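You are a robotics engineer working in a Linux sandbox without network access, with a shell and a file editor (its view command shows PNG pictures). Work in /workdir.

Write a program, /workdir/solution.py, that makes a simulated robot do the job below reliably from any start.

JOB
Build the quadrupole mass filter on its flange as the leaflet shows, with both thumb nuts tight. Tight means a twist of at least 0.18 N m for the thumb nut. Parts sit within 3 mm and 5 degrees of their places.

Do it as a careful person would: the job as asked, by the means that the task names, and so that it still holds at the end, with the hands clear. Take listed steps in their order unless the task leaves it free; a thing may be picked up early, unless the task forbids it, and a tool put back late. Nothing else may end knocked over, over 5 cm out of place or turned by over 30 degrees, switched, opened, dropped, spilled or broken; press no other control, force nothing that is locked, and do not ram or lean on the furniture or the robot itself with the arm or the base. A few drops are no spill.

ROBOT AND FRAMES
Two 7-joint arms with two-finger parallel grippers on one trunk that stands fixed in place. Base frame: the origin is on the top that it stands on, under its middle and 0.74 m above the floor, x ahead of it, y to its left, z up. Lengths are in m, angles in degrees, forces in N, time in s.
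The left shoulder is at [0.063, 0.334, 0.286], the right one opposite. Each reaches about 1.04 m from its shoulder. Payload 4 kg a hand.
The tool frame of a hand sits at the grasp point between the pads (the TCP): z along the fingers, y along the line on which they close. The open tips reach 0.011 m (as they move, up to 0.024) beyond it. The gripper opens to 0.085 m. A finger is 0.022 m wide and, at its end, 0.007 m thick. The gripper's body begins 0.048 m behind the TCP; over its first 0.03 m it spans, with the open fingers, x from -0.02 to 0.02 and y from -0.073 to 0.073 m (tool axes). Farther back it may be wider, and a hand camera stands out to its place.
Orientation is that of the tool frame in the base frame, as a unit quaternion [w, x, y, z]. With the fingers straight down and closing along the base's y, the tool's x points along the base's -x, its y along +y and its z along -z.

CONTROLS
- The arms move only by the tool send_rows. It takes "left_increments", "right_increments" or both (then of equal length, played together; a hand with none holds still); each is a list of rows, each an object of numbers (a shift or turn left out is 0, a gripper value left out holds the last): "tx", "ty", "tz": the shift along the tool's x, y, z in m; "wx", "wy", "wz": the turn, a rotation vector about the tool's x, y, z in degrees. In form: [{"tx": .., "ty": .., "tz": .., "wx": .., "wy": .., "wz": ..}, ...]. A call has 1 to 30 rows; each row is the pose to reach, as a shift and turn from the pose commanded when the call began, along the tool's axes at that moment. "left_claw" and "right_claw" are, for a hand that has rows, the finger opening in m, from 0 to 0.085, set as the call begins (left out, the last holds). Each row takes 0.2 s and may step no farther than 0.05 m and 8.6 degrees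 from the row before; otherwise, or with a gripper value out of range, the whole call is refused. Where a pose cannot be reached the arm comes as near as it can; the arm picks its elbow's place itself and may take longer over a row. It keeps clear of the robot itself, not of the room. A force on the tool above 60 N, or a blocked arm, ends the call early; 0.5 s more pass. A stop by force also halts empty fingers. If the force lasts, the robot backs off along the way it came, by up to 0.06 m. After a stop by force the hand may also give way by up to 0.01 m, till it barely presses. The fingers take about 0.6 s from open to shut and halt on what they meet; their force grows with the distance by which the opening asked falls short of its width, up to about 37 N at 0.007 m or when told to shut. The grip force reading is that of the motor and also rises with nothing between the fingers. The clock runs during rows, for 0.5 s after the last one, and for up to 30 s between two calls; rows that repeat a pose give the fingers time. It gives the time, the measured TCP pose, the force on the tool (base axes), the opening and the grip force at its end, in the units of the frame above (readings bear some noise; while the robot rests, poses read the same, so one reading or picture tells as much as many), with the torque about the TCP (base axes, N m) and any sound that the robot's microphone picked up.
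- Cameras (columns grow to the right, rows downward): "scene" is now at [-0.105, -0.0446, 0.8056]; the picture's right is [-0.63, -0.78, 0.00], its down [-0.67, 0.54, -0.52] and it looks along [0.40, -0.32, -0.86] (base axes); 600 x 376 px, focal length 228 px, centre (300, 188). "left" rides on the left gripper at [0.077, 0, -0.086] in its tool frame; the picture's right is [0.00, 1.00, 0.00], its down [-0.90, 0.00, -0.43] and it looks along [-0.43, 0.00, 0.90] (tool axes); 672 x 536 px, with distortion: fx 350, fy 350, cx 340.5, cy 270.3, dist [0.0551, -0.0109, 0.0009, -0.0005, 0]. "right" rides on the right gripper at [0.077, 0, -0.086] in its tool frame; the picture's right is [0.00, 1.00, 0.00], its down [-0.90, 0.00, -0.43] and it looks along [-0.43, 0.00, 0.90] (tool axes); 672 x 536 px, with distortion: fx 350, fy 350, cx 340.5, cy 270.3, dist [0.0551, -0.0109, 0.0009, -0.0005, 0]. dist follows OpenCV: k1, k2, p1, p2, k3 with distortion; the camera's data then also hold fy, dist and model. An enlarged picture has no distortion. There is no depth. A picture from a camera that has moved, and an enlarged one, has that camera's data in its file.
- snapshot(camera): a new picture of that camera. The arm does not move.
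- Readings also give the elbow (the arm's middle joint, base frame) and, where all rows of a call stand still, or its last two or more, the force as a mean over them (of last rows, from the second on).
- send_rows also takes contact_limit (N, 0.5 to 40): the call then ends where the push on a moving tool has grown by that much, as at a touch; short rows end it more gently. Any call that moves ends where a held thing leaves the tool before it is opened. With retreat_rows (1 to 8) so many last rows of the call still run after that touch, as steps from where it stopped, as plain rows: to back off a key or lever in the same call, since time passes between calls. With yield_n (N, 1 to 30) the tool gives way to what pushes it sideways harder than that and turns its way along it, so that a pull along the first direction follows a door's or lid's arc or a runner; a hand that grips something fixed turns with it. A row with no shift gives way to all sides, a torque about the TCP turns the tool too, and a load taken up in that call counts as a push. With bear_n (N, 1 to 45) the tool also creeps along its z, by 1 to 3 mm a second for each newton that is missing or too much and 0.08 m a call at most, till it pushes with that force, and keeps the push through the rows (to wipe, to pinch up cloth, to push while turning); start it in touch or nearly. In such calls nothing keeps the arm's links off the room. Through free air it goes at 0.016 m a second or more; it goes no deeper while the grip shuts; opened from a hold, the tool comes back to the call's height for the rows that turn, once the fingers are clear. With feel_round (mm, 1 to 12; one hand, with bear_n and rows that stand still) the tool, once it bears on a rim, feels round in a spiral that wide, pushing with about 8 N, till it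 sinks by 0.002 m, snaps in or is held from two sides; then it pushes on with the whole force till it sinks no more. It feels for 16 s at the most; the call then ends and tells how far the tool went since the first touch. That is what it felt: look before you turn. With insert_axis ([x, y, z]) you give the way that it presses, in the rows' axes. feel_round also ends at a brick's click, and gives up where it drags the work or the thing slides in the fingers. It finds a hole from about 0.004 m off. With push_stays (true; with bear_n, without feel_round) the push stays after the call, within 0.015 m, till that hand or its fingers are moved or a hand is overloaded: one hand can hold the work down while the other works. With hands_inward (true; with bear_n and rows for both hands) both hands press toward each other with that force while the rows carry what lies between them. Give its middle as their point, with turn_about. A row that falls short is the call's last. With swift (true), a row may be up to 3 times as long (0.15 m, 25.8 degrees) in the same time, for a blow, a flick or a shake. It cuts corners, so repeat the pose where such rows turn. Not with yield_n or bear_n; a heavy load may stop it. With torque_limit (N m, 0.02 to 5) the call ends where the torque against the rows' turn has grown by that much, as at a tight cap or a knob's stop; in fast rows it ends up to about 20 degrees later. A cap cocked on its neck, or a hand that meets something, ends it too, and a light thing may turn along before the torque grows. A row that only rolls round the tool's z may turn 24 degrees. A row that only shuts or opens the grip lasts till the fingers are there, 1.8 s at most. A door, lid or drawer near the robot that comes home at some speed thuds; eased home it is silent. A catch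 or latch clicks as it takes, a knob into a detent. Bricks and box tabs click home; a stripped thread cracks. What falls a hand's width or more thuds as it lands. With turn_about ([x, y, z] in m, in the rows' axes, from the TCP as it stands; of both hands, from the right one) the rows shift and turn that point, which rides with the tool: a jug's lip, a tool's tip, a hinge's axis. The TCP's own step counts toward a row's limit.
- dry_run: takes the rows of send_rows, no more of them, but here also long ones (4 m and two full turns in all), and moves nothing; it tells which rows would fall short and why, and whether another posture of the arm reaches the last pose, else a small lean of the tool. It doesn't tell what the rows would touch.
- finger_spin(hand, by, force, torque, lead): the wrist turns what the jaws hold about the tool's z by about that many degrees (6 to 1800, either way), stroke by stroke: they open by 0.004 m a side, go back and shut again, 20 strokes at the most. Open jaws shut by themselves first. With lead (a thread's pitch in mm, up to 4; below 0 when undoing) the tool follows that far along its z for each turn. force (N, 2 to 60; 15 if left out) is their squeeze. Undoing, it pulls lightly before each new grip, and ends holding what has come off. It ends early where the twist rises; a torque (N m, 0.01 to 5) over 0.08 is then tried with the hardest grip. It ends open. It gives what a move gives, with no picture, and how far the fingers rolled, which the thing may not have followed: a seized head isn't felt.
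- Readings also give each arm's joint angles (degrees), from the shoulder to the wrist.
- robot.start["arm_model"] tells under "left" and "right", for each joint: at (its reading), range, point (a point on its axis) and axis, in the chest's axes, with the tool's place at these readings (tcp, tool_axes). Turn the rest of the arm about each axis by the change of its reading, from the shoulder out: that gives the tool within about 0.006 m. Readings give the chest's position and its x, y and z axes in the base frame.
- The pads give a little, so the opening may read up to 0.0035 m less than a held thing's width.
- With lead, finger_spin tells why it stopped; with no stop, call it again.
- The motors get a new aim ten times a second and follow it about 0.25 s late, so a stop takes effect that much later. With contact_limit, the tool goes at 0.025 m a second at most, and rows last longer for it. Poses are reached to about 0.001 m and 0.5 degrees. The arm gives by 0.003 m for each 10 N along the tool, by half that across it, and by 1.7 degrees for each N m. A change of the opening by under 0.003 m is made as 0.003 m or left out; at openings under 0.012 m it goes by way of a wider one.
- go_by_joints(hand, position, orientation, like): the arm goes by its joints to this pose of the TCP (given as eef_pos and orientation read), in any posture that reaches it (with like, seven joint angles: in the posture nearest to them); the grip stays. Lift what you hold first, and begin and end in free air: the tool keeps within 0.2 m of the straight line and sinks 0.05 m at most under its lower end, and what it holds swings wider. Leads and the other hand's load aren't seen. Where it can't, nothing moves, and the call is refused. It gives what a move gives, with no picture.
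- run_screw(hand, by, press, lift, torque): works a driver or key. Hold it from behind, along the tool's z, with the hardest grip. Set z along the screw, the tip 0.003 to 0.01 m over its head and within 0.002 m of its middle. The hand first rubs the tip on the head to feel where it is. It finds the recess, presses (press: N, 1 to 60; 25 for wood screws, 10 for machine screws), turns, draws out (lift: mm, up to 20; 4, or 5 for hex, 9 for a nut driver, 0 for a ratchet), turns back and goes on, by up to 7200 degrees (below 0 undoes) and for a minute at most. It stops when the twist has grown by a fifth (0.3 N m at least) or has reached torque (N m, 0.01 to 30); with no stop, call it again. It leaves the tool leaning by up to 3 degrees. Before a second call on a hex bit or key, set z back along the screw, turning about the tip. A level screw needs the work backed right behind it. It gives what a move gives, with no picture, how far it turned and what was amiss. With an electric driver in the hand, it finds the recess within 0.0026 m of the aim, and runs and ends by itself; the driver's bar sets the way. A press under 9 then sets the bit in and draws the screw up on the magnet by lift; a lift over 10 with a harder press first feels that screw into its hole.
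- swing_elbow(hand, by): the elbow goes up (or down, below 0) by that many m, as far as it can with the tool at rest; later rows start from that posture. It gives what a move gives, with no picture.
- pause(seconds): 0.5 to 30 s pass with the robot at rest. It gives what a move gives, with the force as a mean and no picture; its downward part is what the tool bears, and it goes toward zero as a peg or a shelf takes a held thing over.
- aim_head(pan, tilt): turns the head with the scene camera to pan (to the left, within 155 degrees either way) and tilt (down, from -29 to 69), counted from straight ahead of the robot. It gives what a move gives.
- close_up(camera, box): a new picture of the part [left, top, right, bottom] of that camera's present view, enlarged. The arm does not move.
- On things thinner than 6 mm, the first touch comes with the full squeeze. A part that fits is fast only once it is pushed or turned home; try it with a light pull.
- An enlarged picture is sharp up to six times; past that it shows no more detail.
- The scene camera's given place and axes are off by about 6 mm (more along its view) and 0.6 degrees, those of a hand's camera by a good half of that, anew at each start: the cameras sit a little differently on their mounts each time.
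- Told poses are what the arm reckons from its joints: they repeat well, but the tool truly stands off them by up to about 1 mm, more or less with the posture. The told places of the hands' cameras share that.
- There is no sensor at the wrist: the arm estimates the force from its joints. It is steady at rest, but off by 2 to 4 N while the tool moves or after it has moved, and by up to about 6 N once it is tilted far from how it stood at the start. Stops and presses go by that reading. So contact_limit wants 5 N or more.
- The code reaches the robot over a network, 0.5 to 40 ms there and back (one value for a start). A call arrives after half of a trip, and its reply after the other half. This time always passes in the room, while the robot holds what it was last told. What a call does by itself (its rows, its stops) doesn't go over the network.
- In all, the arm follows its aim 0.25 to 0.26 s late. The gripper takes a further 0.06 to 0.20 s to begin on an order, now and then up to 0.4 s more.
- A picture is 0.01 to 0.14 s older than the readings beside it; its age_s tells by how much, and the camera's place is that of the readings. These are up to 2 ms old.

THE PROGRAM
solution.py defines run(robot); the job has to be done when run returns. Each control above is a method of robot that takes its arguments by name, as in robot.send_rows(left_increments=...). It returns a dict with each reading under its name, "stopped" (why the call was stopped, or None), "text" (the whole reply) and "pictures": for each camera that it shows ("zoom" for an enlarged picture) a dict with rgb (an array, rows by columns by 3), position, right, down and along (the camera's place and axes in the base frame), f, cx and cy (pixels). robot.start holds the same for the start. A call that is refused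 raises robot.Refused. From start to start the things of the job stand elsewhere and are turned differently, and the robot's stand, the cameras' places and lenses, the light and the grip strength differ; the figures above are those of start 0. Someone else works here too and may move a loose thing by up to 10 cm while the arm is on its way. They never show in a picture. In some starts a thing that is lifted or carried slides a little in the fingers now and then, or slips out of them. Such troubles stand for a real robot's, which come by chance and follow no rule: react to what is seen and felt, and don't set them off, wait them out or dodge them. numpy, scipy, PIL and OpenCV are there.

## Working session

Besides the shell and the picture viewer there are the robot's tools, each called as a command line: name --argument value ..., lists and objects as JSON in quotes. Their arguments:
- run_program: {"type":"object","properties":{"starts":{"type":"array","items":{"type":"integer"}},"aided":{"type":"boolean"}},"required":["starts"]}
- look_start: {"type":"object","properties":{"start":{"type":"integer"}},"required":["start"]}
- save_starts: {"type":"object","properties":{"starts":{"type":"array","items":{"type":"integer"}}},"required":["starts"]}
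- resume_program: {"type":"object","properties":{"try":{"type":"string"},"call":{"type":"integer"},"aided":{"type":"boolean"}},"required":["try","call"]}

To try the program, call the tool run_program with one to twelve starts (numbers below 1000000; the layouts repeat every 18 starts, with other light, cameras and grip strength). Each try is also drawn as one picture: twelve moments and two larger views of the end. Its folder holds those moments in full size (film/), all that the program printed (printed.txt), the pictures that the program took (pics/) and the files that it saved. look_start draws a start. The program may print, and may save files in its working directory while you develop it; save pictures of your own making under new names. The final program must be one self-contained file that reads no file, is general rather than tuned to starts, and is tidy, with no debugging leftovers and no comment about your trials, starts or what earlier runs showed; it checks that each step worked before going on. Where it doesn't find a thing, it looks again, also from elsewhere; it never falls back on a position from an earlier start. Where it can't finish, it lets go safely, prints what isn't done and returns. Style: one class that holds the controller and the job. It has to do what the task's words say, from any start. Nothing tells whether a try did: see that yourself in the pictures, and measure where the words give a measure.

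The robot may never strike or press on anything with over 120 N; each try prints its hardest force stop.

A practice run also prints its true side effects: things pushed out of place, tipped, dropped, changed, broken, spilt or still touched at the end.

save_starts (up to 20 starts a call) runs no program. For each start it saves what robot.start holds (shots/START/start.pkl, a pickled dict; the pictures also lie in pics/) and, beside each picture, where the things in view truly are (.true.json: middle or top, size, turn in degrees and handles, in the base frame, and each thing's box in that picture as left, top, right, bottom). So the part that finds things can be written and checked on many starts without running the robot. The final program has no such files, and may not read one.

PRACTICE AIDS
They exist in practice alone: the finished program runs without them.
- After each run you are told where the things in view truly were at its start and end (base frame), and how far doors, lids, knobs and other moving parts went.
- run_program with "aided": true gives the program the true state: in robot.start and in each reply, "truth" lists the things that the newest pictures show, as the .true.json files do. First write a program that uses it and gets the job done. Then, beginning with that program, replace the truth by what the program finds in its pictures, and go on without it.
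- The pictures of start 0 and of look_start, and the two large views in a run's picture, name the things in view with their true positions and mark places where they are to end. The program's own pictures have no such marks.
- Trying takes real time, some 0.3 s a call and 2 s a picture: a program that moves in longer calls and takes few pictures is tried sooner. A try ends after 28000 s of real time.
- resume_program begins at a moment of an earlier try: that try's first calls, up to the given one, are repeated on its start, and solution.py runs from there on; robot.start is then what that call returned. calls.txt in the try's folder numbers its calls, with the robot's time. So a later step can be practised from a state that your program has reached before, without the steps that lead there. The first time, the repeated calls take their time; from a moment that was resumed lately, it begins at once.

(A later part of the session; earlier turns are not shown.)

run_program --starts '[200,201,202,203,204,205,206,207,208,209,210,211]' --aided false

```text
start 200: the program ran to its end; ended at 1068 s after 561 calls; force stops 0; side effects: none; picture: runs/046_start200/film.png
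truly, at the start (base frame, m): entrance lens middle [0.065, -0.227, 0.018], turned 2.0 degrees; white pole collar middle [0.182, -0.213, 0.024], turned 175.0 degrees; pink pole collar middle [0.182, -0.147, 0.022], turned 2.0 degrees; exit lens middle [0.062, -0.151, 0.02], turned 2.0 degrees; pole rod middle [0.575, -0.166, 0.058], turned 8.0 degrees; pole rod middle [0.619, -0.159, 0.058], turned 8.0 degrees; pole rod middle [0.662, -0.153, 0.058], turned 8.0 degrees; pole rod middle [0.706, -0.146, 0.058], turned 8.0 degrees; long sleeve middle [0.583, -0.221, 0.04], turned 8.0 degrees; short spacer middle [0.656, -0.244, 0.016], turned -93.0 degrees; long sleeve middle [0.714, -0.202, 0.04], turned 8.0 degrees; short spacer middle [0.67, -0.208, 0.016], turned 8.0 degrees; thumb nut middle [0.6, -0.258, 0.016], turned 105.0 degrees; thumb nut middle [0.697, -0.257, 0.016], turned 8.0 degrees; blue lab t-shirt middle [0.267, 0.042, 0.044], its own corners (two of the hem, then the upper outer ends) [[0.276, -0.052, 0.004], [0.248, 0.052, 0.002], [0.396, -0.038, 0.012], [0.208, -0.027, 0.001]], the middle of its top edge [0.3, 0.153, 0.004], 12% lying open; quadrupole flange middle [0.38, -0.19, 0.077], turned 0.0 degrees
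truly, at the end (base frame, m): entrance lens middle [0.38, -0.19, 0.025], turned -1.0 degrees; white pole collar middle [0.381, -0.19, 0.035], turned 180.0 degrees; pink pole collar middle [0.38, -0.19, 0.113], turned 0.0 degrees; exit lens middle [0.38, -0.19, 0.137], turned 180.0 degrees; pole rod middle [0.373, -0.182, 0.081], turned 42.0 degrees; pole rod middle [0.388, -0.198, 0.081], turned 15.0 degrees; pole rod middle [0.389, -0.182, 0.081], turned -14.0 degrees; pole rod middle [0.372, -0.198, 0.081], turned -12.0 degrees; long sleeve middle [0.346, -0.19, 0.075], turned -21.0 degrees; short spacer middle [0.346, -0.19, 0.126], turned -58.0 degrees; long sleeve middle [0.414, -0.19, 0.075], turned -22.0 degrees; short spacer middle [0.414, -0.19, 0.126], turned 12.0 degrees; thumb nut middle [0.346, -0.19, 0.144], turned 74.0 degrees; thumb nut middle [0.414, -0.19, 0.144], turned -57.0 degrees; blue lab t-shirt middle [0.267, 0.042, 0.044], its own corners (two of the hem, then the upper outer ends) [[0.276, -0.052, 0.004], [0.248, 0.052, 0.002], [0.396, -0.038, 0.012], [0.208, -0.027, 0.001]], the middle of its top edge [0.3, 0.153, 0.004], 12% lying open
Setback: the rod slipped out of the fingers.
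Setback: the fingers did not shut on the nut.
The mass filter is built, and both thumb nuts are tight.

start 201: the program ran to its end; ended at 1054 s after 537 calls; force stops 0; side effects: none; picture: runs/046_start201/film.png
truly, at the start (base frame, m): entrance lens middle [0.056, -0.231, 0.018], turned -2.0 degrees; white pole collar middle [0.176, -0.234, 0.024], turned -2.0 degrees; pink pole collar middle [0.168, -0.171, 0.022], turned 176.0 degrees; exit lens middle [0.058, -0.155, 0.02], turned -2.0 degrees; pole rod middle [0.582, -0.142, 0.058], turned 5.0 degrees; pole rod middle [0.626, -0.138, 0.058], turned 5.0 degrees; pole rod middle [0.67, -0.135, 0.058], turned 5.0 degrees; pole rod middle [0.714, -0.131, 0.058], turned 5.0 degrees; long sleeve middle [0.587, -0.198, 0.04], turned 5.0 degrees; short spacer middle [0.615, -0.185, 0.016], turned 65.0 degrees; long sleeve middle [0.718, -0.187, 0.04], turned 5.0 degrees; short spacer middle [0.666, -0.184, 0.016], turned -77.0 degrees; thumb nut middle [0.646, -0.232, 0.016], turned 32.0 degrees; thumb nut middle [0.698, -0.241, 0.016], turned 5.0 degrees; quadrupole leaflet middle [0.74, 0.044, 0.133], turned 6.0 degrees; pole board middle [0.653, -0.192, 0.019], turned 5.0 degrees
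truly, at the end (base frame, m): entrance lens middle [0.38, -0.189, 0.025], turned 0.0 degrees; white pole collar middle [0.38, -0.19, 0.035], turned 0.0 degrees; pink pole collar middle [0.381, -0.19, 0.113], turned 180.0 degrees; exit lens middle [0.381, -0.19, 0.137], turned 0.0 degrees; pole rod middle [0.389, -0.182, 0.081], turned -12.0 degrees; pole rod middle [0.388, -0.198, 0.081], turned -2.0 degrees; pole rod middle [0.373, -0.182, 0.081], turned 19.0 degrees; pole rod middle [0.373, -0.198, 0.081], turned -11.0 degrees; long sleeve middle [0.346, -0.19, 0.075], turned -8.0 degrees; short spacer middle [0.347, -0.19, 0.126], turned 140.0 degrees; long sleeve middle [0.414, -0.19, 0.075], turned -24.0 degrees; short spacer middle [0.414, -0.19, 0.126], turned -19.0 degrees; thumb nut middle [0.414, -0.19, 0.144], turned -28.0 degrees; thumb nut middle [0.346, -0.19, 0.144], turned -40.0 degrees; blue lab t-shirt middle [0.267, 0.042, 0.044], its own corners (two of the hem, then the upper outer ends) [[0.276, -0.052, 0.004], [0.248, 0.052, 0.002], [0.396, -0.039, 0.012], [0.208, -0.027, 0.001]], the middle of its top edge [0.3, 0.152, 0.004], 12% lying open
The mass filter is built, and both thumb nuts are tight.

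start 202: the program ran to its end; ended at 1041 s after 553 calls; force stops 0; side effects: none; picture: runs/046_start202/film.png
truly, at the start (base frame, m): entrance lens middle [0.047, -0.225, 0.018], turned 2.0 degrees; white pole collar middle [0.167, -0.222, 0.024], turned 2.0 degrees; pink pole collar middle [0.165, -0.146, 0.022], turned 2.0 degrees; exit lens middle [0.045, -0.149, 0.02], turned 2.0 degrees; pole rod middle [0.597, -0.125, 0.058], turned -8.0 degrees; pole rod middle [0.64, -0.131, 0.058], turned -8.0 degrees; pole rod middle [0.684, -0.137, 0.058], turned -8.0 degrees; pole rod middle [0.727, -0.143, 0.058], turned -8.0 degrees; long sleeve middle [0.589, -0.18, 0.04], turned -8.0 degrees; short spacer middle [0.648, -0.162, 0.016], turned 80.0 degrees; long sleeve middle [0.72, -0.198, 0.04], turned -8.0 degrees; short spacer middle [0.648, -0.217, 0.016], turned 101.0 degrees; thumb nut middle [0.591, -0.22, 0.016], turned 32.0 degrees; thumb nut middle [0.688, -0.246, 0.016], turned -8.0 degrees; blue lab t-shirt middle [0.267, 0.042, 0.044], its own corners (two of the hem, then the upper outer ends) [[0.276, -0.052, 0.004], [0.248, 0.052, 0.002], [0.396, -0.038, 0.012], [0.208, -0.027, 0.001]], the middle of its top edge [0.3, 0.153, 0.004], 12% lying open; quadrupole flange middle [0.38, -0.19, 0.077], turned 0.0 degrees
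truly, at the end (base frame, m): entrance lens middle [0.38, -0.19, 0.025], turned 0.0 degrees; white pole collar middle [0.38, -0.19, 0.035], turned 0.0 degrees; pink pole collar middle [0.38, -0.19, 0.113], turned 0.0 degrees; exit lens middle [0.381, -0.19, 0.137], turned 180.0 degrees; pole rod middle [0.388, -0.182, 0.081], turned -26.0 degrees; pole rod middle [0.388, -0.198, 0.081], turned -12.0 degrees; pole rod middle [0.372, -0.182, 0.081], turned 17.0 degrees; pole rod middle [0.372, -0.198, 0.081], turned -21.0 degrees; long sleeve middle [0.346, -0.19, 0.075], turned -6.0 degrees; short spacer middle [0.414, -0.19, 0.126], turned 16.0 degrees; long sleeve middle [0.414, -0.19, 0.075], turned -38.0 degrees; short spacer middle [0.346, -0.19, 0.126], turned 129.0 degrees; thumb nut middle [0.414, -0.19, 0.144], turned 6.0 degrees; thumb nut middle [0.346, -0.19, 0.144], turned -50.0 degrees; blue lab t-shirt middle [0.267, 0.042, 0.044], its own corners (two of the hem, then the upper outer ends) [[0.276, -0.052, 0.004], [0.248, 0.052, 0.002], [0.396, -0.038, 0.012], [0.208, -0.027, 0.001]], the middle of its top edge [0.3, 0.153, 0.004], 12% lying open
The mass filter is built, and both thumb nuts are tight.

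start 203: the program ran to its end; ended at 1028 s after 537 calls; force stops 0; side effects: none; picture: runs/046_start203/film.png
truly, at the start (base frame, m): entrance lens middle [0.034, -0.205, 0.018], turned -8.0 degrees; white pole collar middle [0.161, -0.252, 0.022], turned 60.0 degrees; pink pole collar middle [0.175, -0.143, 0.022], turned -7.0 degrees; exit lens middle [0.044, -0.13, 0.02], turned -8.0 degrees; pole rod middle [0.577, -0.141, 0.058], turned 7.0 degrees; pole rod middle [0.621, -0.136, 0.058], turned 7.0 degrees; pole rod middle [0.665, -0.13, 0.058], turned 7.0 degrees; pole rod middle [0.708, -0.125, 0.058], turned 7.0 degrees; long sleeve middle [0.584, -0.197, 0.04], turned 7.0 degrees; short spacer middle [0.628, -0.191, 0.016], turned 7.0 degrees; long sleeve middle [0.715, -0.181, 0.04], turned 7.0 degrees; short spacer middle [0.6, -0.167, 0.016], turned -142.0 degrees; thumb nut middle [0.606, -0.25, 0.016], turned -178.0 degrees; thumb nut middle [0.672, -0.227, 0.016], turned 108.0 degrees; quadrupole leaflet middle [0.703, 0.08, 0.133], turned -7.0 degrees; pole board middle [0.65, -0.189, 0.019], turned 7.0 degrees
truly, at the end (base frame, m): entrance lens middle [0.38, -0.189, 0.025], turned 0.0 degrees; white pole collar middle [0.38, -0.19, 0.035], turned -180.0 degrees; pink pole collar middle [0.38, -0.19, 0.113], turned 0.0 degrees; exit lens middle [0.381, -0.19, 0.137], turned 0.0 degrees; pole rod middle [0.388, -0.182, 0.081], turned -14.0 degrees; pole rod middle [0.372, -0.181, 0.081], turned 18.0 degrees; pole rod middle [0.389, -0.197, 0.081], turned 6.0 degrees; pole rod middle [0.373, -0.198, 0.081], turned -10.0 degrees; long sleeve middle [0.346, -0.19, 0.075], turned -7.0 degrees; short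 spacer middle [0.346, -0.19, 0.126], turned 15.0 degrees; long sleeve middle [0.414, -0.19, 0.075], turned -23.0 degrees; short spacer middle [0.414, -0.19, 0.126], turned 144.0 degrees; thumb nut middle [0.346, -0.19, 0.144], turned 157.0 degrees; thumb nut middle [0.414, -0.19, 0.144], turned 82.0 degrees; blue lab t-shirt middle [0.267, 0.042, 0.044], its own corners (two of the hem, then the upper outer ends) [[0.276, -0.052, 0.004], [0.248, 0.052, 0.002], [0.396, -0.038, 0.012], [0.208, -0.027, 0.001]], the middle of its top edge [0.3, 0.153, 0.004], 12% lying open
Setback: the white collar is not where it was seen.
The mass filter is built, and both thumb nuts are tight.

start 204: the program ran to its end; ended at 1026 s after 529 calls; force stops 0; side effects: none; picture: runs/046_start204/film.png
truly, at the start (base frame, m): entrance lens middle [0.157, -0.245, 0.018], turned 4.0 degrees; white pole collar middle [0.277, -0.237, 0.024], turned 4.0 degrees; pink pole collar middle [0.249, -0.147, 0.022], turned -107.0 degrees; exit lens middle [0.152, -0.169, 0.02], turned 4.0 degrees; pole rod middle [0.677, -0.197, 0.058], turned 35.0 degrees; pole rod middle [0.713, -0.172, 0.058], turned 35.0 degrees; pole rod middle [0.749, -0.147, 0.058], turned 35.0 degrees; pole rod middle [0.785, -0.121, 0.058], turned 35.0 degrees; long sleeve middle [0.709, -0.243, 0.04], turned 35.0 degrees; short spacer middle [0.717, -0.203, 0.016], turned 32.0 degrees; long sleeve middle [0.817, -0.167, 0.04], turned 35.0 degrees; short spacer middle [0.754, -0.178, 0.016], turned -81.0 degrees; thumb nut middle [0.793, -0.211, 0.016], turned 119.0 degrees; blue lab t-shirt middle [0.367, 0.042, 0.044], its own corners (two of the hem, then the upper outer ends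) [[0.376, -0.052, 0.004], [0.348, 0.052, 0.002], [0.496, -0.038, 0.012], [0.308, -0.027, 0.001]], the middle of its top edge [0.4, 0.153, 0.004], 12% lying open; quadrupole flange middle [0.48, -0.19, 0.077], turned 0.0 degrees; quadrupole leaflet middle [0.763, 0.096, 0.133], turned 9.0 degrees
truly, at the end (base frame, m): entrance lens middle [0.48, -0.19, 0.025], turned -1.0 degrees; white pole collar middle [0.48, -0.19, 0.035], turned -1.0 degrees; pink pole collar middle [0.48, -0.19, 0.113], turned -180.0 degrees; exit lens middle [0.481, -0.19, 0.137], turned 0.0 degrees; pole rod middle [0.472, -0.182, 0.081], turned 34.0 degrees; pole rod middle [0.488, -0.198, 0.081], turned 33.0 degrees; pole rod middle [0.488, -0.182, 0.081], turned 31.0 degrees; pole rod middle [0.472, -0.198, 0.081], turned 17.0 degrees; long sleeve middle [0.446, -0.19, 0.075], turned 63.0 degrees; short spacer middle [0.514, -0.19, 0.126], turned 51.0 degrees; long sleeve middle [0.514, -0.19, 0.075], turned 18.0 degrees; short spacer middle [0.446, -0.19, 0.126], turned -7.0 degrees; thumb nut middle [0.446, -0.19, 0.144], turned 176.0 degrees; thumb nut middle [0.514, -0.19, 0.144], turned 123.0 degrees; blue lab t-shirt middle [0.367, 0.042, 0.044], its own corners (two of the hem, then the upper outer ends) [[0.376, -0.052, 0.004], [0.348, 0.052, 0.002], [0.496, -0.038, 0.012], [0.308, -0.027, 0.001]], the middle of its top edge [0.4, 0.153, 0.004], 12% lying open
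The mass filter is built, and both thumb nuts are tight.

start 205: the program ran to its end; ended at 1049 s after 547 calls; force stops 0; side effects: none; picture: runs/046_start205/film.png
truly, at the start (base frame, m): entrance lens middle [0.053, -0.231, 0.018], turned 9.0 degrees; white pole collar middle [0.185, -0.221, 0.022], turned 91.0 degrees; pink pole collar middle [0.16, -0.137, 0.022], turned 9.0 degrees; exit lens middle [0.041, -0.156, 0.02], turned 9.0 degrees; pole rod middle [0.585, -0.155, 0.058], turned 10.0 degrees; pole rod middle [0.628, -0.147, 0.058], turned 10.0 degrees; pole rod middle [0.672, -0.14, 0.058], turned 10.0 degrees; pole rod middle [0.715, -0.132, 0.058], turned 10.0 degrees; long sleeve middle [0.595, -0.21, 0.04], turned 10.0 degrees; short spacer middle [0.638, -0.202, 0.016], turned 10.0 degrees; long sleeve middle [0.725, -0.187, 0.04], turned 10.0 degrees; short spacer middle [0.691, -0.209, 0.016], turned 9.0 degrees; thumb nut middle [0.608, -0.254, 0.016], turned -45.0 degrees; thumb nut middle [0.691, -0.248, 0.016], turned -141.0 degrees; quadrupole leaflet middle [0.632, 0.149, 0.133], turned 11.0 degrees; pole board middle [0.66, -0.199, 0.019], turned 10.0 degrees
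truly, at the end (base frame, m): entrance lens middle [0.38, -0.19, 0.025], turned 0.0 degrees; white pole collar middle [0.38, -0.19, 0.035], turned -180.0 degrees; pink pole collar middle [0.38, -0.19, 0.113], turned 0.0 degrees; exit lens middle [0.38, -0.19, 0.137], turned 180.0 degrees; pole rod middle [0.388, -0.182, 0.081], turned -11.0 degrees; pole rod middle [0.388, -0.198, 0.081], turned 13.0 degrees; pole rod middle [0.372, -0.183, 0.081], turned 21.0 degrees; pole rod middle [0.372, -0.199, 0.081], turned -11.0 degrees; long sleeve middle [0.346, -0.19, 0.075], turned -19.0 degrees; short spacer middle [0.346, -0.19, 0.126], turned 12.0 degrees; long sleeve middle [0.414, -0.19, 0.075], turned 54.0 degrees; short spacer middle [0.414, -0.19, 0.126], turned 87.0 degrees; thumb nut middle [0.414, -0.19, 0.144], turned -90.0 degrees; thumb nut middle [0.346, -0.19, 0.144], turned -157.0 degrees; blue lab t-shirt middle [0.267, 0.042, 0.044], its own corners (two of the hem, then the upper outer ends) [[0.276, -0.052, 0.004], [0.248, 0.052, 0.002], [0.396, -0.038, 0.012], [0.208, -0.027, 0.001]], the middle of its top edge [0.3, 0.153, 0.004], 12% lying open; quadrupole leaflet middle [0.632, 0.149, 0.133], turned 11.0 degrees
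Setback: the pink collar slipped out of the fingers.
The mass filter is built, and both thumb nuts are tight.

start 206: the program ran to its end; ended at 1046 s after 580 calls; force stops 0; side effects: none; picture: runs/046_start206/film.png
truly, at the start (base frame, m): entrance lens middle [0.038, -0.224, 0.018], turned -1.0 degrees; white pole collar middle [0.158, -0.226, 0.024], turned -1.0 degrees; pink pole collar middle [0.16, -0.15, 0.022], turned -1.0 degrees; exit lens middle [0.04, -0.148, 0.02], turned -1.0 degrees; pole rod middle [0.584, -0.134, 0.058], turned 0.0 degrees; pole rod middle [0.628, -0.134, 0.058], turned 0.0 degrees; pole rod middle [0.672, -0.134, 0.058], turned 0.0 degrees; pole rod middle [0.716, -0.134, 0.058], turned 0.0 degrees; long sleeve middle [0.584, -0.19, 0.04], turned 0.0 degrees; short spacer middle [0.615, -0.187, 0.016], turned -123.0 degrees; long sleeve middle [0.716, -0.19, 0.04], turned 0.0 degrees; short spacer middle [0.647, -0.233, 0.016], turned 156.0 degrees; thumb nut middle [0.574, -0.24, 0.016], turned -148.0 degrees; thumb nut middle [0.691, -0.242, 0.016], turned 0.0 degrees; blue lab t-shirt middle [0.267, 0.042, 0.044], its own corners (two of the hem, then the upper outer ends) [[0.276, -0.052, 0.004], [0.248, 0.052, 0.002], [0.396, -0.038, 0.012], [0.208, -0.027, 0.001]], the middle of its top edge [0.3, 0.153, 0.004], 12% lying open; quadrupole flange middle [0.38, -0.19, 0.077], turned 0.0 degrees
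truly, at the end (base frame, m): entrance lens middle [0.38, -0.19, 0.025], turned -1.0 degrees; white pole collar middle [0.38, -0.19, 0.035], turned -1.0 degrees; pink pole collar middle [0.38, -0.19, 0.113], turned -1.0 degrees; exit lens middle [0.38, -0.189, 0.137], turned 180.0 degrees; pole rod middle [0.388, -0.182, 0.081], turned -13.0 degrees; pole rod middle [0.372, -0.182, 0.081], turned -3.0 degrees; pole rod middle [0.388, -0.198, 0.081], turned -13.0 degrees; pole rod middle [0.372, -0.197, 0.081], turned -12.0 degrees; long sleeve middle [0.346, -0.189, 0.075], turned -13.0 degrees; short spacer middle [0.414, -0.19, 0.126], turned -94.0 degrees; long sleeve middle [0.414, -0.19, 0.075], turned -28.0 degrees; short spacer middle [0.346, -0.189, 0.126], turned 157.0 degrees; thumb nut middle [0.346, -0.19, 0.144], turned 170.0 degrees; thumb nut middle [0.414, -0.19, 0.144], turned -57.0 degrees; blue lab t-shirt middle [0.267, 0.042, 0.044], its own corners (two of the hem, then the upper outer ends) [[0.276, -0.052, 0.004], [0.248, 0.052, 0.002], [0.396, -0.038, 0.012], [0.208, -0.027, 0.001]], the middle of its top edge [0.3, 0.153, 0.004], 12% lying open
The mass filter is built, and both thumb nuts are tight.

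start 207: the program ran to its end; ended at 1091 s after 580 calls; force stops 0; side effects: none; picture: runs/046_start207/film.png
truly, at the start (base frame, m): entrance lens middle [0.056, -0.219, 0.018], turned 5.0 degrees; white pole collar middle [0.162, -0.217, 0.024], turned 55.0 degrees; pink pole collar middle [0.169, -0.133, 0.022], turned 5.0 degrees; exit lens middle [0.05, -0.143, 0.02], turned 5.0 degrees; pole rod middle [0.584, -0.129, 0.058], turned 2.0 degrees; pole rod middle [0.628, -0.127, 0.058], turned 2.0 degrees; pole rod middle [0.672, -0.126, 0.058], turned 2.0 degrees; pole rod middle [0.716, -0.124, 0.058], turned 2.0 degrees; long sleeve middle [0.586, -0.185, 0.04], turned 2.0 degrees; short spacer middle [0.698, -0.234, 0.016], turned -125.0 degrees; long sleeve middle [0.718, -0.18, 0.04], turned 2.0 degrees; short spacer middle [0.7, -0.152, 0.016], turned 118.0 degrees; thumb nut middle [0.614, -0.236, 0.016], turned 2.0 degrees; thumb nut middle [0.658, -0.24, 0.016], turned 28.0 degrees; quadrupole leaflet middle [0.748, 0.06, 0.133], turned 0.0 degrees; pole board middle [0.652, -0.182, 0.019], turned 2.0 degrees
truly, at the end (base frame, m): entrance lens middle [0.379, -0.19, 0.025], turned -1.0 degrees; white pole collar middle [0.38, -0.191, 0.035], turned -2.0 degrees; pink pole collar middle [0.38, -0.19, 0.113], turned -1.0 degrees; exit lens middle [0.38, -0.191, 0.137], turned 178.0 degrees; pole rod middle [0.388, -0.183, 0.081], turned -13.0 degrees; pole rod middle [0.388, -0.199, 0.081], turned -15.0 degrees; pole rod middle [0.372, -0.182, 0.081], turned -2.0 degrees; pole rod middle [0.372, -0.198, 0.081], turned -13.0 degrees; long sleeve middle [0.346, -0.189, 0.075], turned -12.0 degrees; short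 spacer middle [0.346, -0.189, 0.126], turned -129.0 degrees; long sleeve middle [0.414, -0.191, 0.075], turned -12.0 degrees; short spacer middle [0.414, -0.191, 0.126], turned 47.0 degrees; thumb nut middle [0.346, -0.189, 0.144], turned -10.0 degrees; thumb nut middle [0.414, -0.191, 0.144], turned -39.0 degrees; blue lab t-shirt middle [0.267, 0.042, 0.044], its own corners (two of the hem, then the upper outer ends) [[0.276, -0.052, 0.004], [0.248, 0.052, 0.002], [0.396, -0.038, 0.012], [0.208, -0.027, 0.001]], the middle of its top edge [0.3, 0.153, 0.004], 12% lying open
The mass filter is built, and both thumb nuts are tight.

start 208: the program ran to its end; ended at 1002 s after 525 calls; force stops 0; side effects: none; picture: runs/046_start208/film.png
truly, at the start (base frame, m): entrance lens middle [0.046, -0.227, 0.018], turned -4.0 degrees; white pole collar middle [0.165, -0.235, 0.024], turned -4.0 degrees; pink pole collar middle [0.188, -0.131, 0.02], turned -132.0 degrees; exit lens middle [0.051, -0.152, 0.02], turned -4.0 degrees; pole rod middle [0.583, -0.13, 0.058], turned -5.0 degrees; pole rod middle [0.627, -0.133, 0.058], turned -5.0 degrees; pole rod middle [0.671, -0.137, 0.058], turned -5.0 degrees; pole rod middle [0.715, -0.14, 0.058], turned -5.0 degrees; long sleeve middle [0.579, -0.186, 0.04], turned -5.0 degrees; short spacer middle [0.677, -0.189, 0.016], turned -18.0 degrees; long sleeve middle [0.71, -0.196, 0.04], turned -5.0 degrees; short spacer middle [0.642, -0.257, 0.016], turned 10.0 degrees; thumb nut middle [0.574, -0.232, 0.016], turned 75.0 degrees; thumb nut middle [0.713, -0.238, 0.016], turned -103.0 degrees; quadrupole leaflet middle [0.731, 0.042, 0.133], turned 10.0 degrees; pole board middle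 [0.644, -0.191, 0.019], turned -5.0 degrees
truly, at the end (base frame, m): entrance lens middle [0.38, -0.19, 0.025], turned 0.0 degrees; white pole collar middle [0.38, -0.19, 0.035], turned 0.0 degrees; pink pole collar middle [0.381, -0.19, 0.113], turned -180.0 degrees; exit lens middle [0.381, -0.19, 0.137], turned 0.0 degrees; pole rod middle [0.388, -0.182, 0.081], turned -9.0 degrees; pole rod middle [0.372, -0.182, 0.081], turned -4.0 degrees; pole rod middle [0.388, -0.198, 0.081], turned -11.0 degrees; pole rod middle [0.372, -0.198, 0.081], turned -12.0 degrees; long sleeve middle [0.414, -0.19, 0.075], turned -33.0 degrees; short spacer middle [0.414, -0.19, 0.126], turned -22.0 degrees; long sleeve middle [0.347, -0.19, 0.075], turned -21.0 degrees; short spacer middle [0.347, -0.19, 0.126], turned 23.0 degrees; thumb nut middle [0.346, -0.19, 0.144], turned 49.0 degrees; thumb nut middle [0.414, -0.19, 0.144], turned -134.0 degrees; blue lab t-shirt middle [0.267, 0.042, 0.043], its own corners (two of the hem, then the upper outer ends) [[0.276, -0.052, 0.004], [0.248, 0.052, 0.002], [0.396, -0.038, 0.012], [0.208, -0.027, 0.001]], the middle of its top edge [0.3, 0.153, 0.004], 12% lying open
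The mass filter is built, and both thumb nuts are tight.

start 209: the program ran to its end; ended at 1124 s after 588 calls; force stops 0; side effects: none; picture: runs/046_start209/film.png
truly, at the start (base frame, m): entrance lens middle [0.149, -0.206, 0.018], turned -10.0 degrees; white pole collar middle [0.236, -0.25, 0.022], turned -52.0 degrees; pink pole collar middle [0.281, -0.151, 0.022], turned -10.0 degrees; exit lens middle [0.162, -0.131, 0.02], turned -10.0 degrees; pole rod middle [0.694, -0.122, 0.058], turned -10.0 degrees; pole rod middle [0.737, -0.13, 0.058], turned -10.0 degrees; pole rod middle [0.78, -0.137, 0.058], turned -10.0 degrees; pole rod middle [0.824, -0.145, 0.058], turned -10.0 degrees; long sleeve middle [0.684, -0.177, 0.04], turned -10.0 degrees; short spacer middle [0.727, -0.185, 0.016], turned -10.0 degrees; long sleeve middle [0.814, -0.2, 0.04], turned -10.0 degrees; short spacer middle [0.77, -0.193, 0.016], turned -10.0 degrees; thumb nut middle [0.688, -0.242, 0.016], turned -55.0 degrees; thumb nut middle [0.757, -0.256, 0.016], turned -122.0 degrees; blue lab t-shirt middle [0.367, 0.042, 0.044], its own corners (two of the hem, then the upper outer ends) [[0.376, -0.052, 0.004], [0.348, 0.052, 0.002], [0.496, -0.038, 0.012], [0.308, -0.027, 0.001]], the middle of its top edge [0.4, 0.153, 0.004], 12% lying open; quadrupole flange middle [0.48, -0.19, 0.077], turned 0.0 degrees
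truly, at the end (base frame, m): entrance lens middle [0.481, -0.19, 0.025], turned 0.0 degrees; white pole collar middle [0.48, -0.19, 0.035], turned 1.0 degrees; pink pole collar middle [0.48, -0.19, 0.113], turned 0.0 degrees; exit lens middle [0.48, -0.19, 0.137], turned 0.0 degrees; pole rod middle [0.472, -0.182, 0.081], turned 5.0 degrees; pole rod middle [0.488, -0.198, 0.081], turned -57.0 degrees; pole rod middle [0.488, -0.182, 0.081], turned -11.0 degrees; pole rod middle [0.472, -0.198, 0.081], turned -146.0 degrees; long sleeve middle [0.446, -0.19, 0.075], turned -23.0 degrees; short spacer middle [0.446, -0.19, 0.126], turned -22.0 degrees; long sleeve middle [0.514, -0.19, 0.075], turned -15.0 degrees; short spacer middle [0.514, -0.19, 0.126], turned -21.0 degrees; thumb nut middle [0.446, -0.19, 0.144], turned -89.0 degrees; thumb nut middle [0.514, -0.19, 0.144], turned -173.0 degrees; blue lab t-shirt middle [0.367, 0.042, 0.044], its own corners (two of the hem, then the upper outer ends) [[0.376, -0.052, 0.004], [0.348, 0.052, 0.002], [0.496, -0.038, 0.012], [0.308, -0.027, 0.001]], the middle of its top edge [0.4, 0.153, 0.004], 12% lying open
The mass filter is built, and both thumb nuts are tight.

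start 210: the program ran to its end; ended at 955 s after 533 calls; force stops 0; side effects: none; picture: runs/046_start210/film.png
truly, at the start (base frame, m): entrance lens middle [0.044, -0.216, 0.018], turned -2.0 degrees; white pole collar middle [0.151, -0.25, 0.021], turned -86.0 degrees; pink pole collar middle [0.177, -0.124, 0.022], turned -172.0 degrees; exit lens middle [0.046, -0.14, 0.02], turned -2.0 degrees; pole rod middle [0.587, -0.124, 0.058], turned -6.0 degrees; pole rod middle [0.631, -0.129, 0.058], turned -6.0 degrees; pole rod middle [0.675, -0.134, 0.058], turned -6.0 degrees; pole rod middle [0.718, -0.139, 0.058], turned -6.0 degrees; long sleeve middle [0.581, -0.18, 0.04], turned -6.0 degrees; short spacer middle [0.641, -0.158, 0.016], turned 9.0 degrees; long sleeve middle [0.712, -0.195, 0.04], turned -6.0 degrees; short spacer middle [0.683, -0.192, 0.016], turned -44.0 degrees; thumb nut middle [0.6, -0.235, 0.016], turned -6.0 degrees; thumb nut middle [0.682, -0.244, 0.016], turned -6.0 degrees; quadrupole leaflet middle [0.688, 0.069, 0.133], turned 13.0 degrees; pole board middle [0.647, -0.187, 0.019], turned -6.0 degrees
truly, at the end (base frame, m): entrance lens middle [0.379, -0.189, 0.026], turned 0.0 degrees; white pole collar middle [0.379, -0.189, 0.035], turned 0.0 degrees; pink pole collar middle [0.379, -0.19, 0.113], turned -180.0 degrees; exit lens middle [0.379, -0.189, 0.138], turned 0.0 degrees; pole rod middle [0.387, -0.182, 0.081], turned -10.0 degrees; pole rod middle [0.388, -0.198, 0.081], turned 12.0 degrees; pole rod middle [0.372, -0.182, 0.081], turned -4.0 degrees; pole rod middle [0.371, -0.197, 0.081], turned -11.0 degrees; long sleeve middle [0.346, -0.19, 0.075], turned -6.0 degrees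; short spacer middle [0.414, -0.19, 0.127], turned -61.0 degrees; long sleeve middle [0.414, -0.19, 0.075], turned -37.0 degrees; short spacer middle [0.346, -0.19, 0.127], turned -17.0 degrees; thumb nut middle [0.414, -0.19, 0.145], turned -9.0 degrees; thumb nut middle [0.346, -0.19, 0.145], turned 36.0 degrees; blue lab t-shirt middle [0.267, 0.042, 0.044], its own corners (two of the hem, then the upper outer ends) [[0.276, -0.052, 0.004], [0.248, 0.052, 0.002], [0.396, -0.038, 0.012], [0.208, -0.027, 0.001]], the middle of its top edge [0.3, 0.153, 0.004], 12% lying open
The mass filter is built, and both thumb nuts are tight.

start 211: the program ran to its end; ended at 1042 s after 551 calls; force stops 0; side effects: none; picture: runs/046_start211/film.png
truly, at the start (base frame, m): entrance lens middle [0.049, -0.235, 0.018], turned 0.0 degrees; white pole collar middle [0.177, -0.256, 0.022], turned 54.0 degrees; pink pole collar middle [0.169, -0.159, 0.022], turned 0.0 degrees; exit lens middle [0.049, -0.159, 0.02], turned 0.0 degrees; pole rod middle [0.581, -0.128, 0.058], turned 3.0 degrees; pole rod middle [0.625, -0.126, 0.058], turned 3.0 degrees; pole rod middle [0.669, -0.123, 0.058], turned 3.0 degrees; pole rod middle [0.713, -0.12, 0.058], turned 3.0 degrees; long sleeve middle [0.584, -0.184, 0.04], turned 3.0 degrees; short spacer middle [0.659, -0.184, 0.016], turned 70.0 degrees; long sleeve middle [0.716, -0.176, 0.04], turned 3.0 degrees; short spacer middle [0.656, -0.227, 0.016], turned 45.0 degrees; thumb nut middle [0.613, -0.234, 0.016], turned 3.0 degrees; thumb nut middle [0.694, -0.23, 0.016], turned 3.0 degrees; quadrupole leaflet middle [0.643, 0.099, 0.133], turned -3.0 degrees; pole board middle [0.65, -0.18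, 0.019], turned 3.0 degrees
truly, at the end (base frame, m): entrance lens middle [0.38, -0.19, 0.025], turned 0.0 degrees; white pole collar middle [0.38, -0.19, 0.035], turned 180.0 degrees; pink pole collar middle [0.38, -0.19, 0.113], turned 0.0 degrees; exit lens middle [0.381, -0.19, 0.137], turned 180.0 degrees; pole rod middle [0.388, -0.198, 0.081], turned 8.0 degrees; pole rod middle [0.372, -0.182, 0.081], turned 18.0 degrees; pole rod middle [0.388, -0.182, 0.081], turned -11.0 degrees; pole rod middle [0.372, -0.198, 0.081], turned -12.0 degrees; long sleeve middle [0.346, -0.19, 0.075], turned -9.0 degrees; short spacer middle [0.414, -0.19, 0.126], turned 54.0 degrees; long sleeve middle [0.414, -0.19, 0.075], turned -25.0 degrees; short spacer middle [0.347, -0.19, 0.126], turned 56.0 degrees; thumb nut middle [0.414, -0.19, 0.144], turned -44.0 degrees; thumb nut middle [0.346, -0.19, 0.144], turned -40.0 degrees; blue lab t-shirt middle [0.267, 0.042, 0.044], its own corners (two of the hem, then the upper outer ends) [[0.276, -0.052, 0.004], [0.248, 0.052, 0.002], [0.396, -0.038, 0.012], [0.208, -0.027, 0.001]], the middle of its top edge [0.3, 0.153, 0.004], 12% lying open
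Setback: the fingers did not shut on the nut.
The mass filter is built, and both thumb nuts are tight.
```

```bash
cd /workdir; cp solution.py /tmp/final_v1.py; ls runs/046_start210; tail -75 runs/046_start210/calls.txt | cut -c1-200; grep -c finger_spin runs/046_start2*/calls.txt
```

```text
calls.txt
film
film.png
pics
printed.txt
solution.py
459 719.9 s dry_run
460 722.0 s send_rows
461 722.0 s close_up
462 722.1 s close_up
463 722.2 s dry_run
464 724.9 s send_rows
465 724.9 s close_up
466 726.3 s dry_run
467 728.2 s send_rows
468 728.2 s close_up
469 729.4 s send_rows
470 731.3 s send_rows
471 732.4 s send_rows
472 734.6 s send_rows
473 734.9 s dry_run
474 737.8 s send_rows
475 737.8 s close_up
476 738.0 s dry_run
477 739.1 s send_rows
478 739.1 s close_up
479 740.6 s send_rows
480 742.7 s send_rows
481 742.7 s close_up
482 744.0 s send_rows
483 745.4 s send_rows
484 746.5 s send_rows
485 746.5 s dry_run
486 749.0 s send_rows
487 749.0 s close_up
488 749.1 s close_up
489 749.4 s dry_run
490 753.5 s send_rows
491 755.6 s send_rows
492 804.9 s finger_spin
493 865.0 s finger_spin
494 912.4 s finger_spin
495 913.5 s send_rows
496 913.5 s dry_run
497 915.2 s send_rows
498 915.2 s close_up
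499 915.3 s close_up
500 915.4 s dry_run
501 916.3 s send_rows
502 916.3 s close_up
503 916.5 s close_up
504 916.6 s dry_run
505 920.9 s send_rows
506 923.0 s send_rows
507 924.1 s send_rows
508 925.1 s pause
509 926.0 s send_rows
510 926.9 s send_rows
511 927.8 s send_rows
512 928.7 s send_rows
513 929.6 s send_rows
514 930.7 s send_rows
515 930.7 s dry_run
516 934.4 s send_rows
517 934.4 s close_up
518 934.6 s close_up
519 934.8 s dry_run
520 938.9 s send_rows
521 941.0 s send_rows
522 941.9 s send_rows
523 942.9 s pause
524 943.8 s send_rows
525 944.7 s send_rows
526 945.6 s send_rows
527 946.7 s send_rows
528 947.8 s send_rows
529 948.7 s send_rows
530 949.6 s send_rows
531 950.7 s send_rows
532 951.8 s send_rows
533 954.7 s send_rows
runs/046_start200/calls.txt:8
runs/046_start201/calls.txt:8
runs/046_start202/calls.txt:7
runs/046_start203/calls.txt:7
runs/046_start204/calls.txt:7
runs/046_start205/calls.txt:8
runs/046_start206/calls.txt:7
runs/046_start207/calls.txt:8
runs/046_start208/calls.txt:6
runs/046_start209/calls.txt:8
runs/046_start210/calls.txt:6
runs/046_start211/calls.txt:6
```

View /workdir/runs/046_start210/film.png

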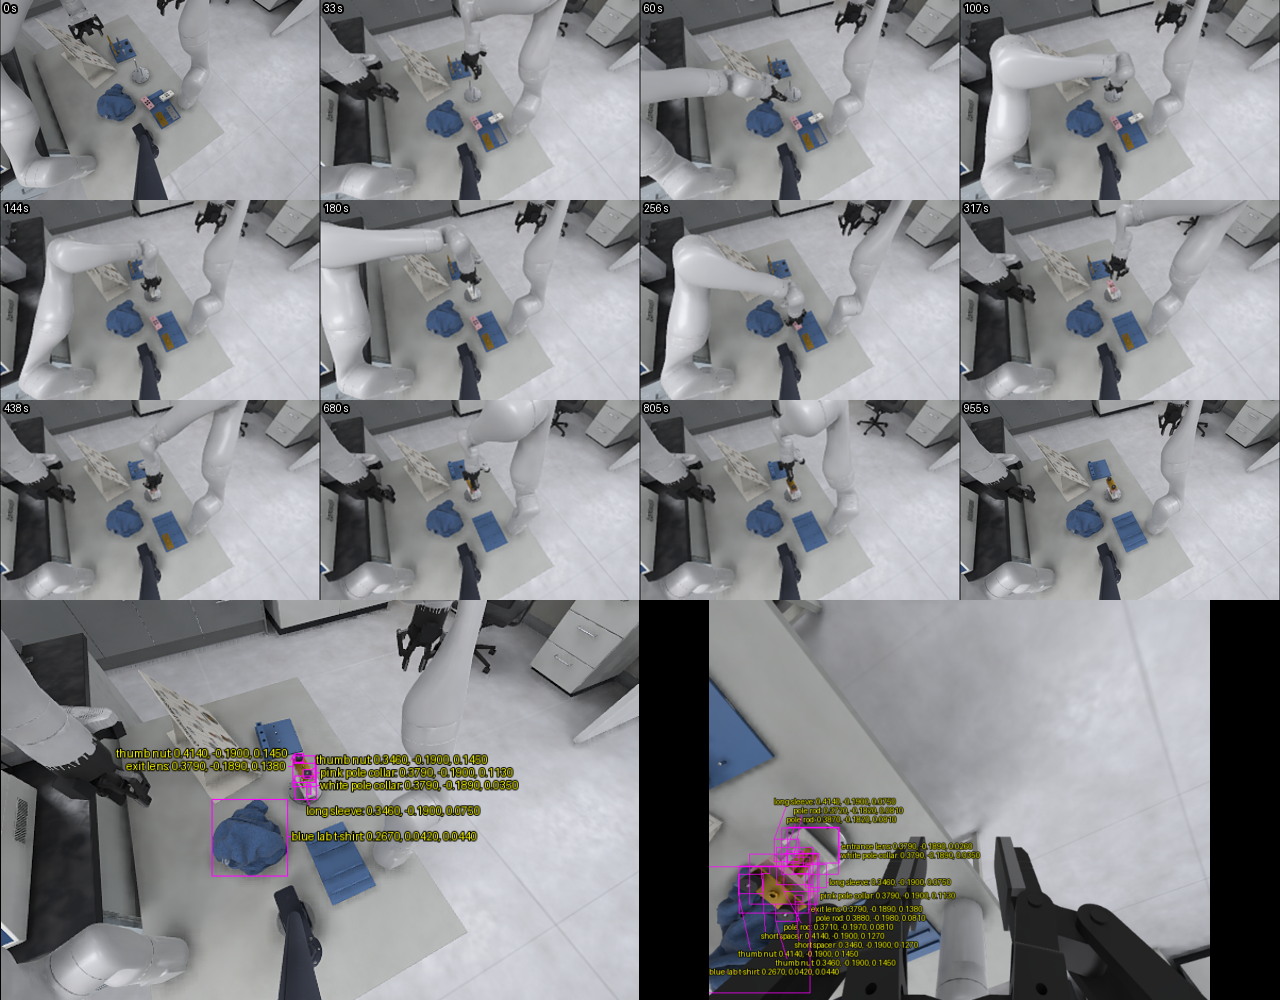

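```bash
cd /workdir; grep -h wring runs/036_start4[2-9]/dev.txt runs/044_start1002/dev.txt runs/045*/dev.txt | cut -c1-220; grep -h 'spin ' runs/044_start1002/dev.txt | grep -v enter | cut -c1-330
```

```text
 969.9 #511 wring True -0.01/24.2 -0.02/24.2 0.04/24.2 0.11/24.2 -0.01/24.2 0.12/24.2 0.22/24.2 0.15/24.2 0.15/24.2 0.11/24.6 0.22/24.6 0.22/24.6 0.22/24.6 0.10/25.0 (0.1s)
 990.6 #530 wring True -0.01/25.0 -0.01/25.0 0.01/24.6 0.13/24.2 0.19/24.2 0.20/24.6 0.27/24.6 0.27/24.6 0.26/24.6 0.15/25.0 (0.1s)
1010.2 #525 wring True -0.11/24.0 -0.10/24.0 -0.08/24.0 -0.29/24.0 -0.22/24.0 -0.05/24.0 -0.13/24.0 -0.08/24.0 -0.18/24.0 -0.12/24.0 0.02/24.0 -0.02/24.0 0.17/24.0 0.17/24.5 0.23/24.5 0.30/24.5 0.07/24.5 0.35/24.5 0.42/2
1032.4 #546 wring True -0.06/24.5 -0.04/24.5 0.21/24.5 0.09/24.0 0.00/24.0 0.30/24.0 0.46/24.5 0.20/24.5 0.30/24.5 0.29/24.5 0.23/24.5 0.44/24.7 (0.1s)
1713.1 #897 wring True 0.03/25.2 0.05/25.2 0.10/25.2 0.17/25.2 0.25/25.2 -0.02/24.8 0.12/24.4 0.17/24.4 0.12/24.4 0.17/24.8 0.17/25.2 (0.1s)
1729.9 #911 wring True 0.01/24.1 -0.14/24.1 0.26/24.4 0.38/24.4 0.53/24.4 (0.0s)
 991.6 #512 wring True -0.02/23.9 -0.04/23.9 0.13/23.9 0.14/23.9 0.13/23.9 -0.01/23.9 0.19/23.9 0.02/24.3 0.15/24.3 0.28/24.3 0.20/24.3 0.12/24.9 (0.1s)
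1010.9 #529 wring True 0.04/25.3 0.07/25.3 0.26/24.9 0.12/24.3 0.18/23.9 0.35/24.3 0.09/24.3 0.24/24.9 (0.0s)
1034.2 #531 wring True -0.03/25.2 -0.05/25.2 0.11/24.8 0.18/23.9 0.18/24.4 0.28/24.4 0.26/24.8 (0.0s)
1052.5 #546 wring True -0.01/24.4 -0.05/24.4 0.07/24.4 0.25/24.4 0.19/24.8 0.18/25.2 (0.0s)
 997.3 #516 wring True 0.13/24.0 0.11/24.0 0.19/24.0 0.24/24.0 0.29/24.0 0.41/24.5 0.34/24.5 0.17/24.5 0.45/24.5 0.38/24.5 0.61/24.5 0.35/24.5 0.35/24.7 (0.1s)
1014.6 #531 wring True 0.02/24.0 0.04/24.0 0.52/24.5 0.40/24.5 0.64/24.5 0.50/24.5 (0.0s)
1001.4 #523 wring True -0.09/24.0 -0.09/24.0 -0.01/24.0 0.17/24.0 0.22/24.0 0.12/24.0 0.18/24.0 0.17/24.0 0.07/24.4 0.08/24.4 0.11/24.4 0.32/24.4 0.10/24.8 (0.1s)
1022.4 #541 wring True 0.06/25.2 0.09/25.2 0.15/24.8 0.14/24.4 0.18/24.4 0.29/24.4 0.37/24.4 0.15/24.8 0.12/25.2 (0.0s)
1004.2 #514 wring True -0.17/24.1 -0.18/24.1 0.06/24.1 0.06/24.1 0.01/24.1 -0.26/24.1 -0.20/24.1 0.02/24.1 0.15/24.1 0.14/24.1 0.24/24.5 0.19/24.5 0.34/24.5 0.26/24.5 (0.1s)
1023.9 #532 wring True -0.20/24.8 -0.15/24.5 0.06/24.1 -0.10/24.1 0.23/24.1 0.19/24.5 0.13/24.5 0.41/24.5 0.38/24.5 (0.0s)
1021.9 #536 wring True 0.35/24.0 0.35/24.0 0.34/24.0 0.59/24.0 0.48/24.4 0.40/24.4 0.19/24.4 0.32/24.4 0.58/24.4 0.57/24.8 (0.1s)
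1045.0 #557 wring True 0.30/25.2 0.31/25.2 0.34/24.8 0.35/24.4 0.52/24.0 0.33/24.0 0.40/24.0 0.48/24.4 0.41/24.4 0.52/24.4 0.65/24.4 0.45/24.8 (0.1s)
 995.0 #504 wring True -0.05/24.8 -0.03/24.8 -0.17/24.4 -0.02/24.0 -0.03/24.0 0.17/24.4 0.19/24.4 0.26/24.4 0.30/24.8 (0.0s)
1013.7 #520 wring True -0.18/24.0 -0.12/24.0 0.19/24.0 0.30/24.4 0.21/24.4 0.25/24.4 0.45/24.8 (0.0s)
1141.2 #592 wring True -0.05/25.2 -0.07/25.2 0.19/25.2 0.01/25.2 -0.06/25.2 -0.15/24.7 -0.07/24.4 0.21/24.4 0.25/24.4 0.26/24.7 0.28/25.2 (0.1s)
1160.0 #608 wring True -0.11/24.7 -0.08/24.7 0.04/23.9 0.20/24.4 0.12/24.4 0.13/24.4 0.25/24.7 (0.0s)
1100.5 #588 wring True 0.02/25.3 -0.12/25.3 0.01/25.3 0.28/25.3 0.18/25.3 0.12/25.3 -0.02/24.9 -0.15/24.3 0.09/23.9 0.33/24.3 0.43/24.3 (0.1s)
1124.5 #610 wring True -0.08/24.9 -0.11/24.9 0.11/25.3 0.01/25.3 0.02/25.3 0.08/25.3 -0.04/24.9 -0.16/24.3 0.20/24.3 0.10/24.3 -0.01/24.3 0.05/24.9 0.18/25.3 (0.1s)
1042.2 #534 wring True -0.15/24.8 -0.15/24.8 -0.03/24.8 0.19/24.8 0.14/24.8 0.11/25.2 -0.15/25.2 0.27/25.2 0.25/25.2 0.02/24.8 -0.18/24.5 0.20/24.5 0.19/24.5 0.37/24.8 0.04/25.2 (0.1s)
1061.4 #551 wring True -0.12/24.5 0.06/24.5 -0.03/24.5 0.29/24.5 0.40/24.5 0.48/24.5 0.02/24.8 0.17/25.2 (0.1s)
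 589.0 #471 spin None [0.3462, -0.1896, 0.1692] [0.0, 0.16, 0.05]
 641.2 #472 spin None [0.3461, -0.1897, 0.1687] [0.03, -0.05, 0.08]
 701.4 #473 spin None [0.3463, -0.1894, 0.1674] [-0.34, 0.05, 0.19]
 762.5 #474 spin the twist at the wrist rose to the torque asked for [0.3463, -0.1896, 0.1678] [-0.11, 0.11, 0.37]
 812.2 #509 spin None [0.414, -0.1907, 0.171] [0.08, -0.03, 0.19]
 862.7 #510 spin None [0.4145, -0.1898, 0.1683] [-0.08, 0.07, -0.06]
 923.1 #511 spin None [0.4149, -0.1896, 0.1664] [-0.27, 0.25, -0.05]
 984.5 #512 spin the twist at the wrist rose to the torque asked for [0.4149, -0.1891, 0.1666] [-0.24, 0.4, 0.06]
```

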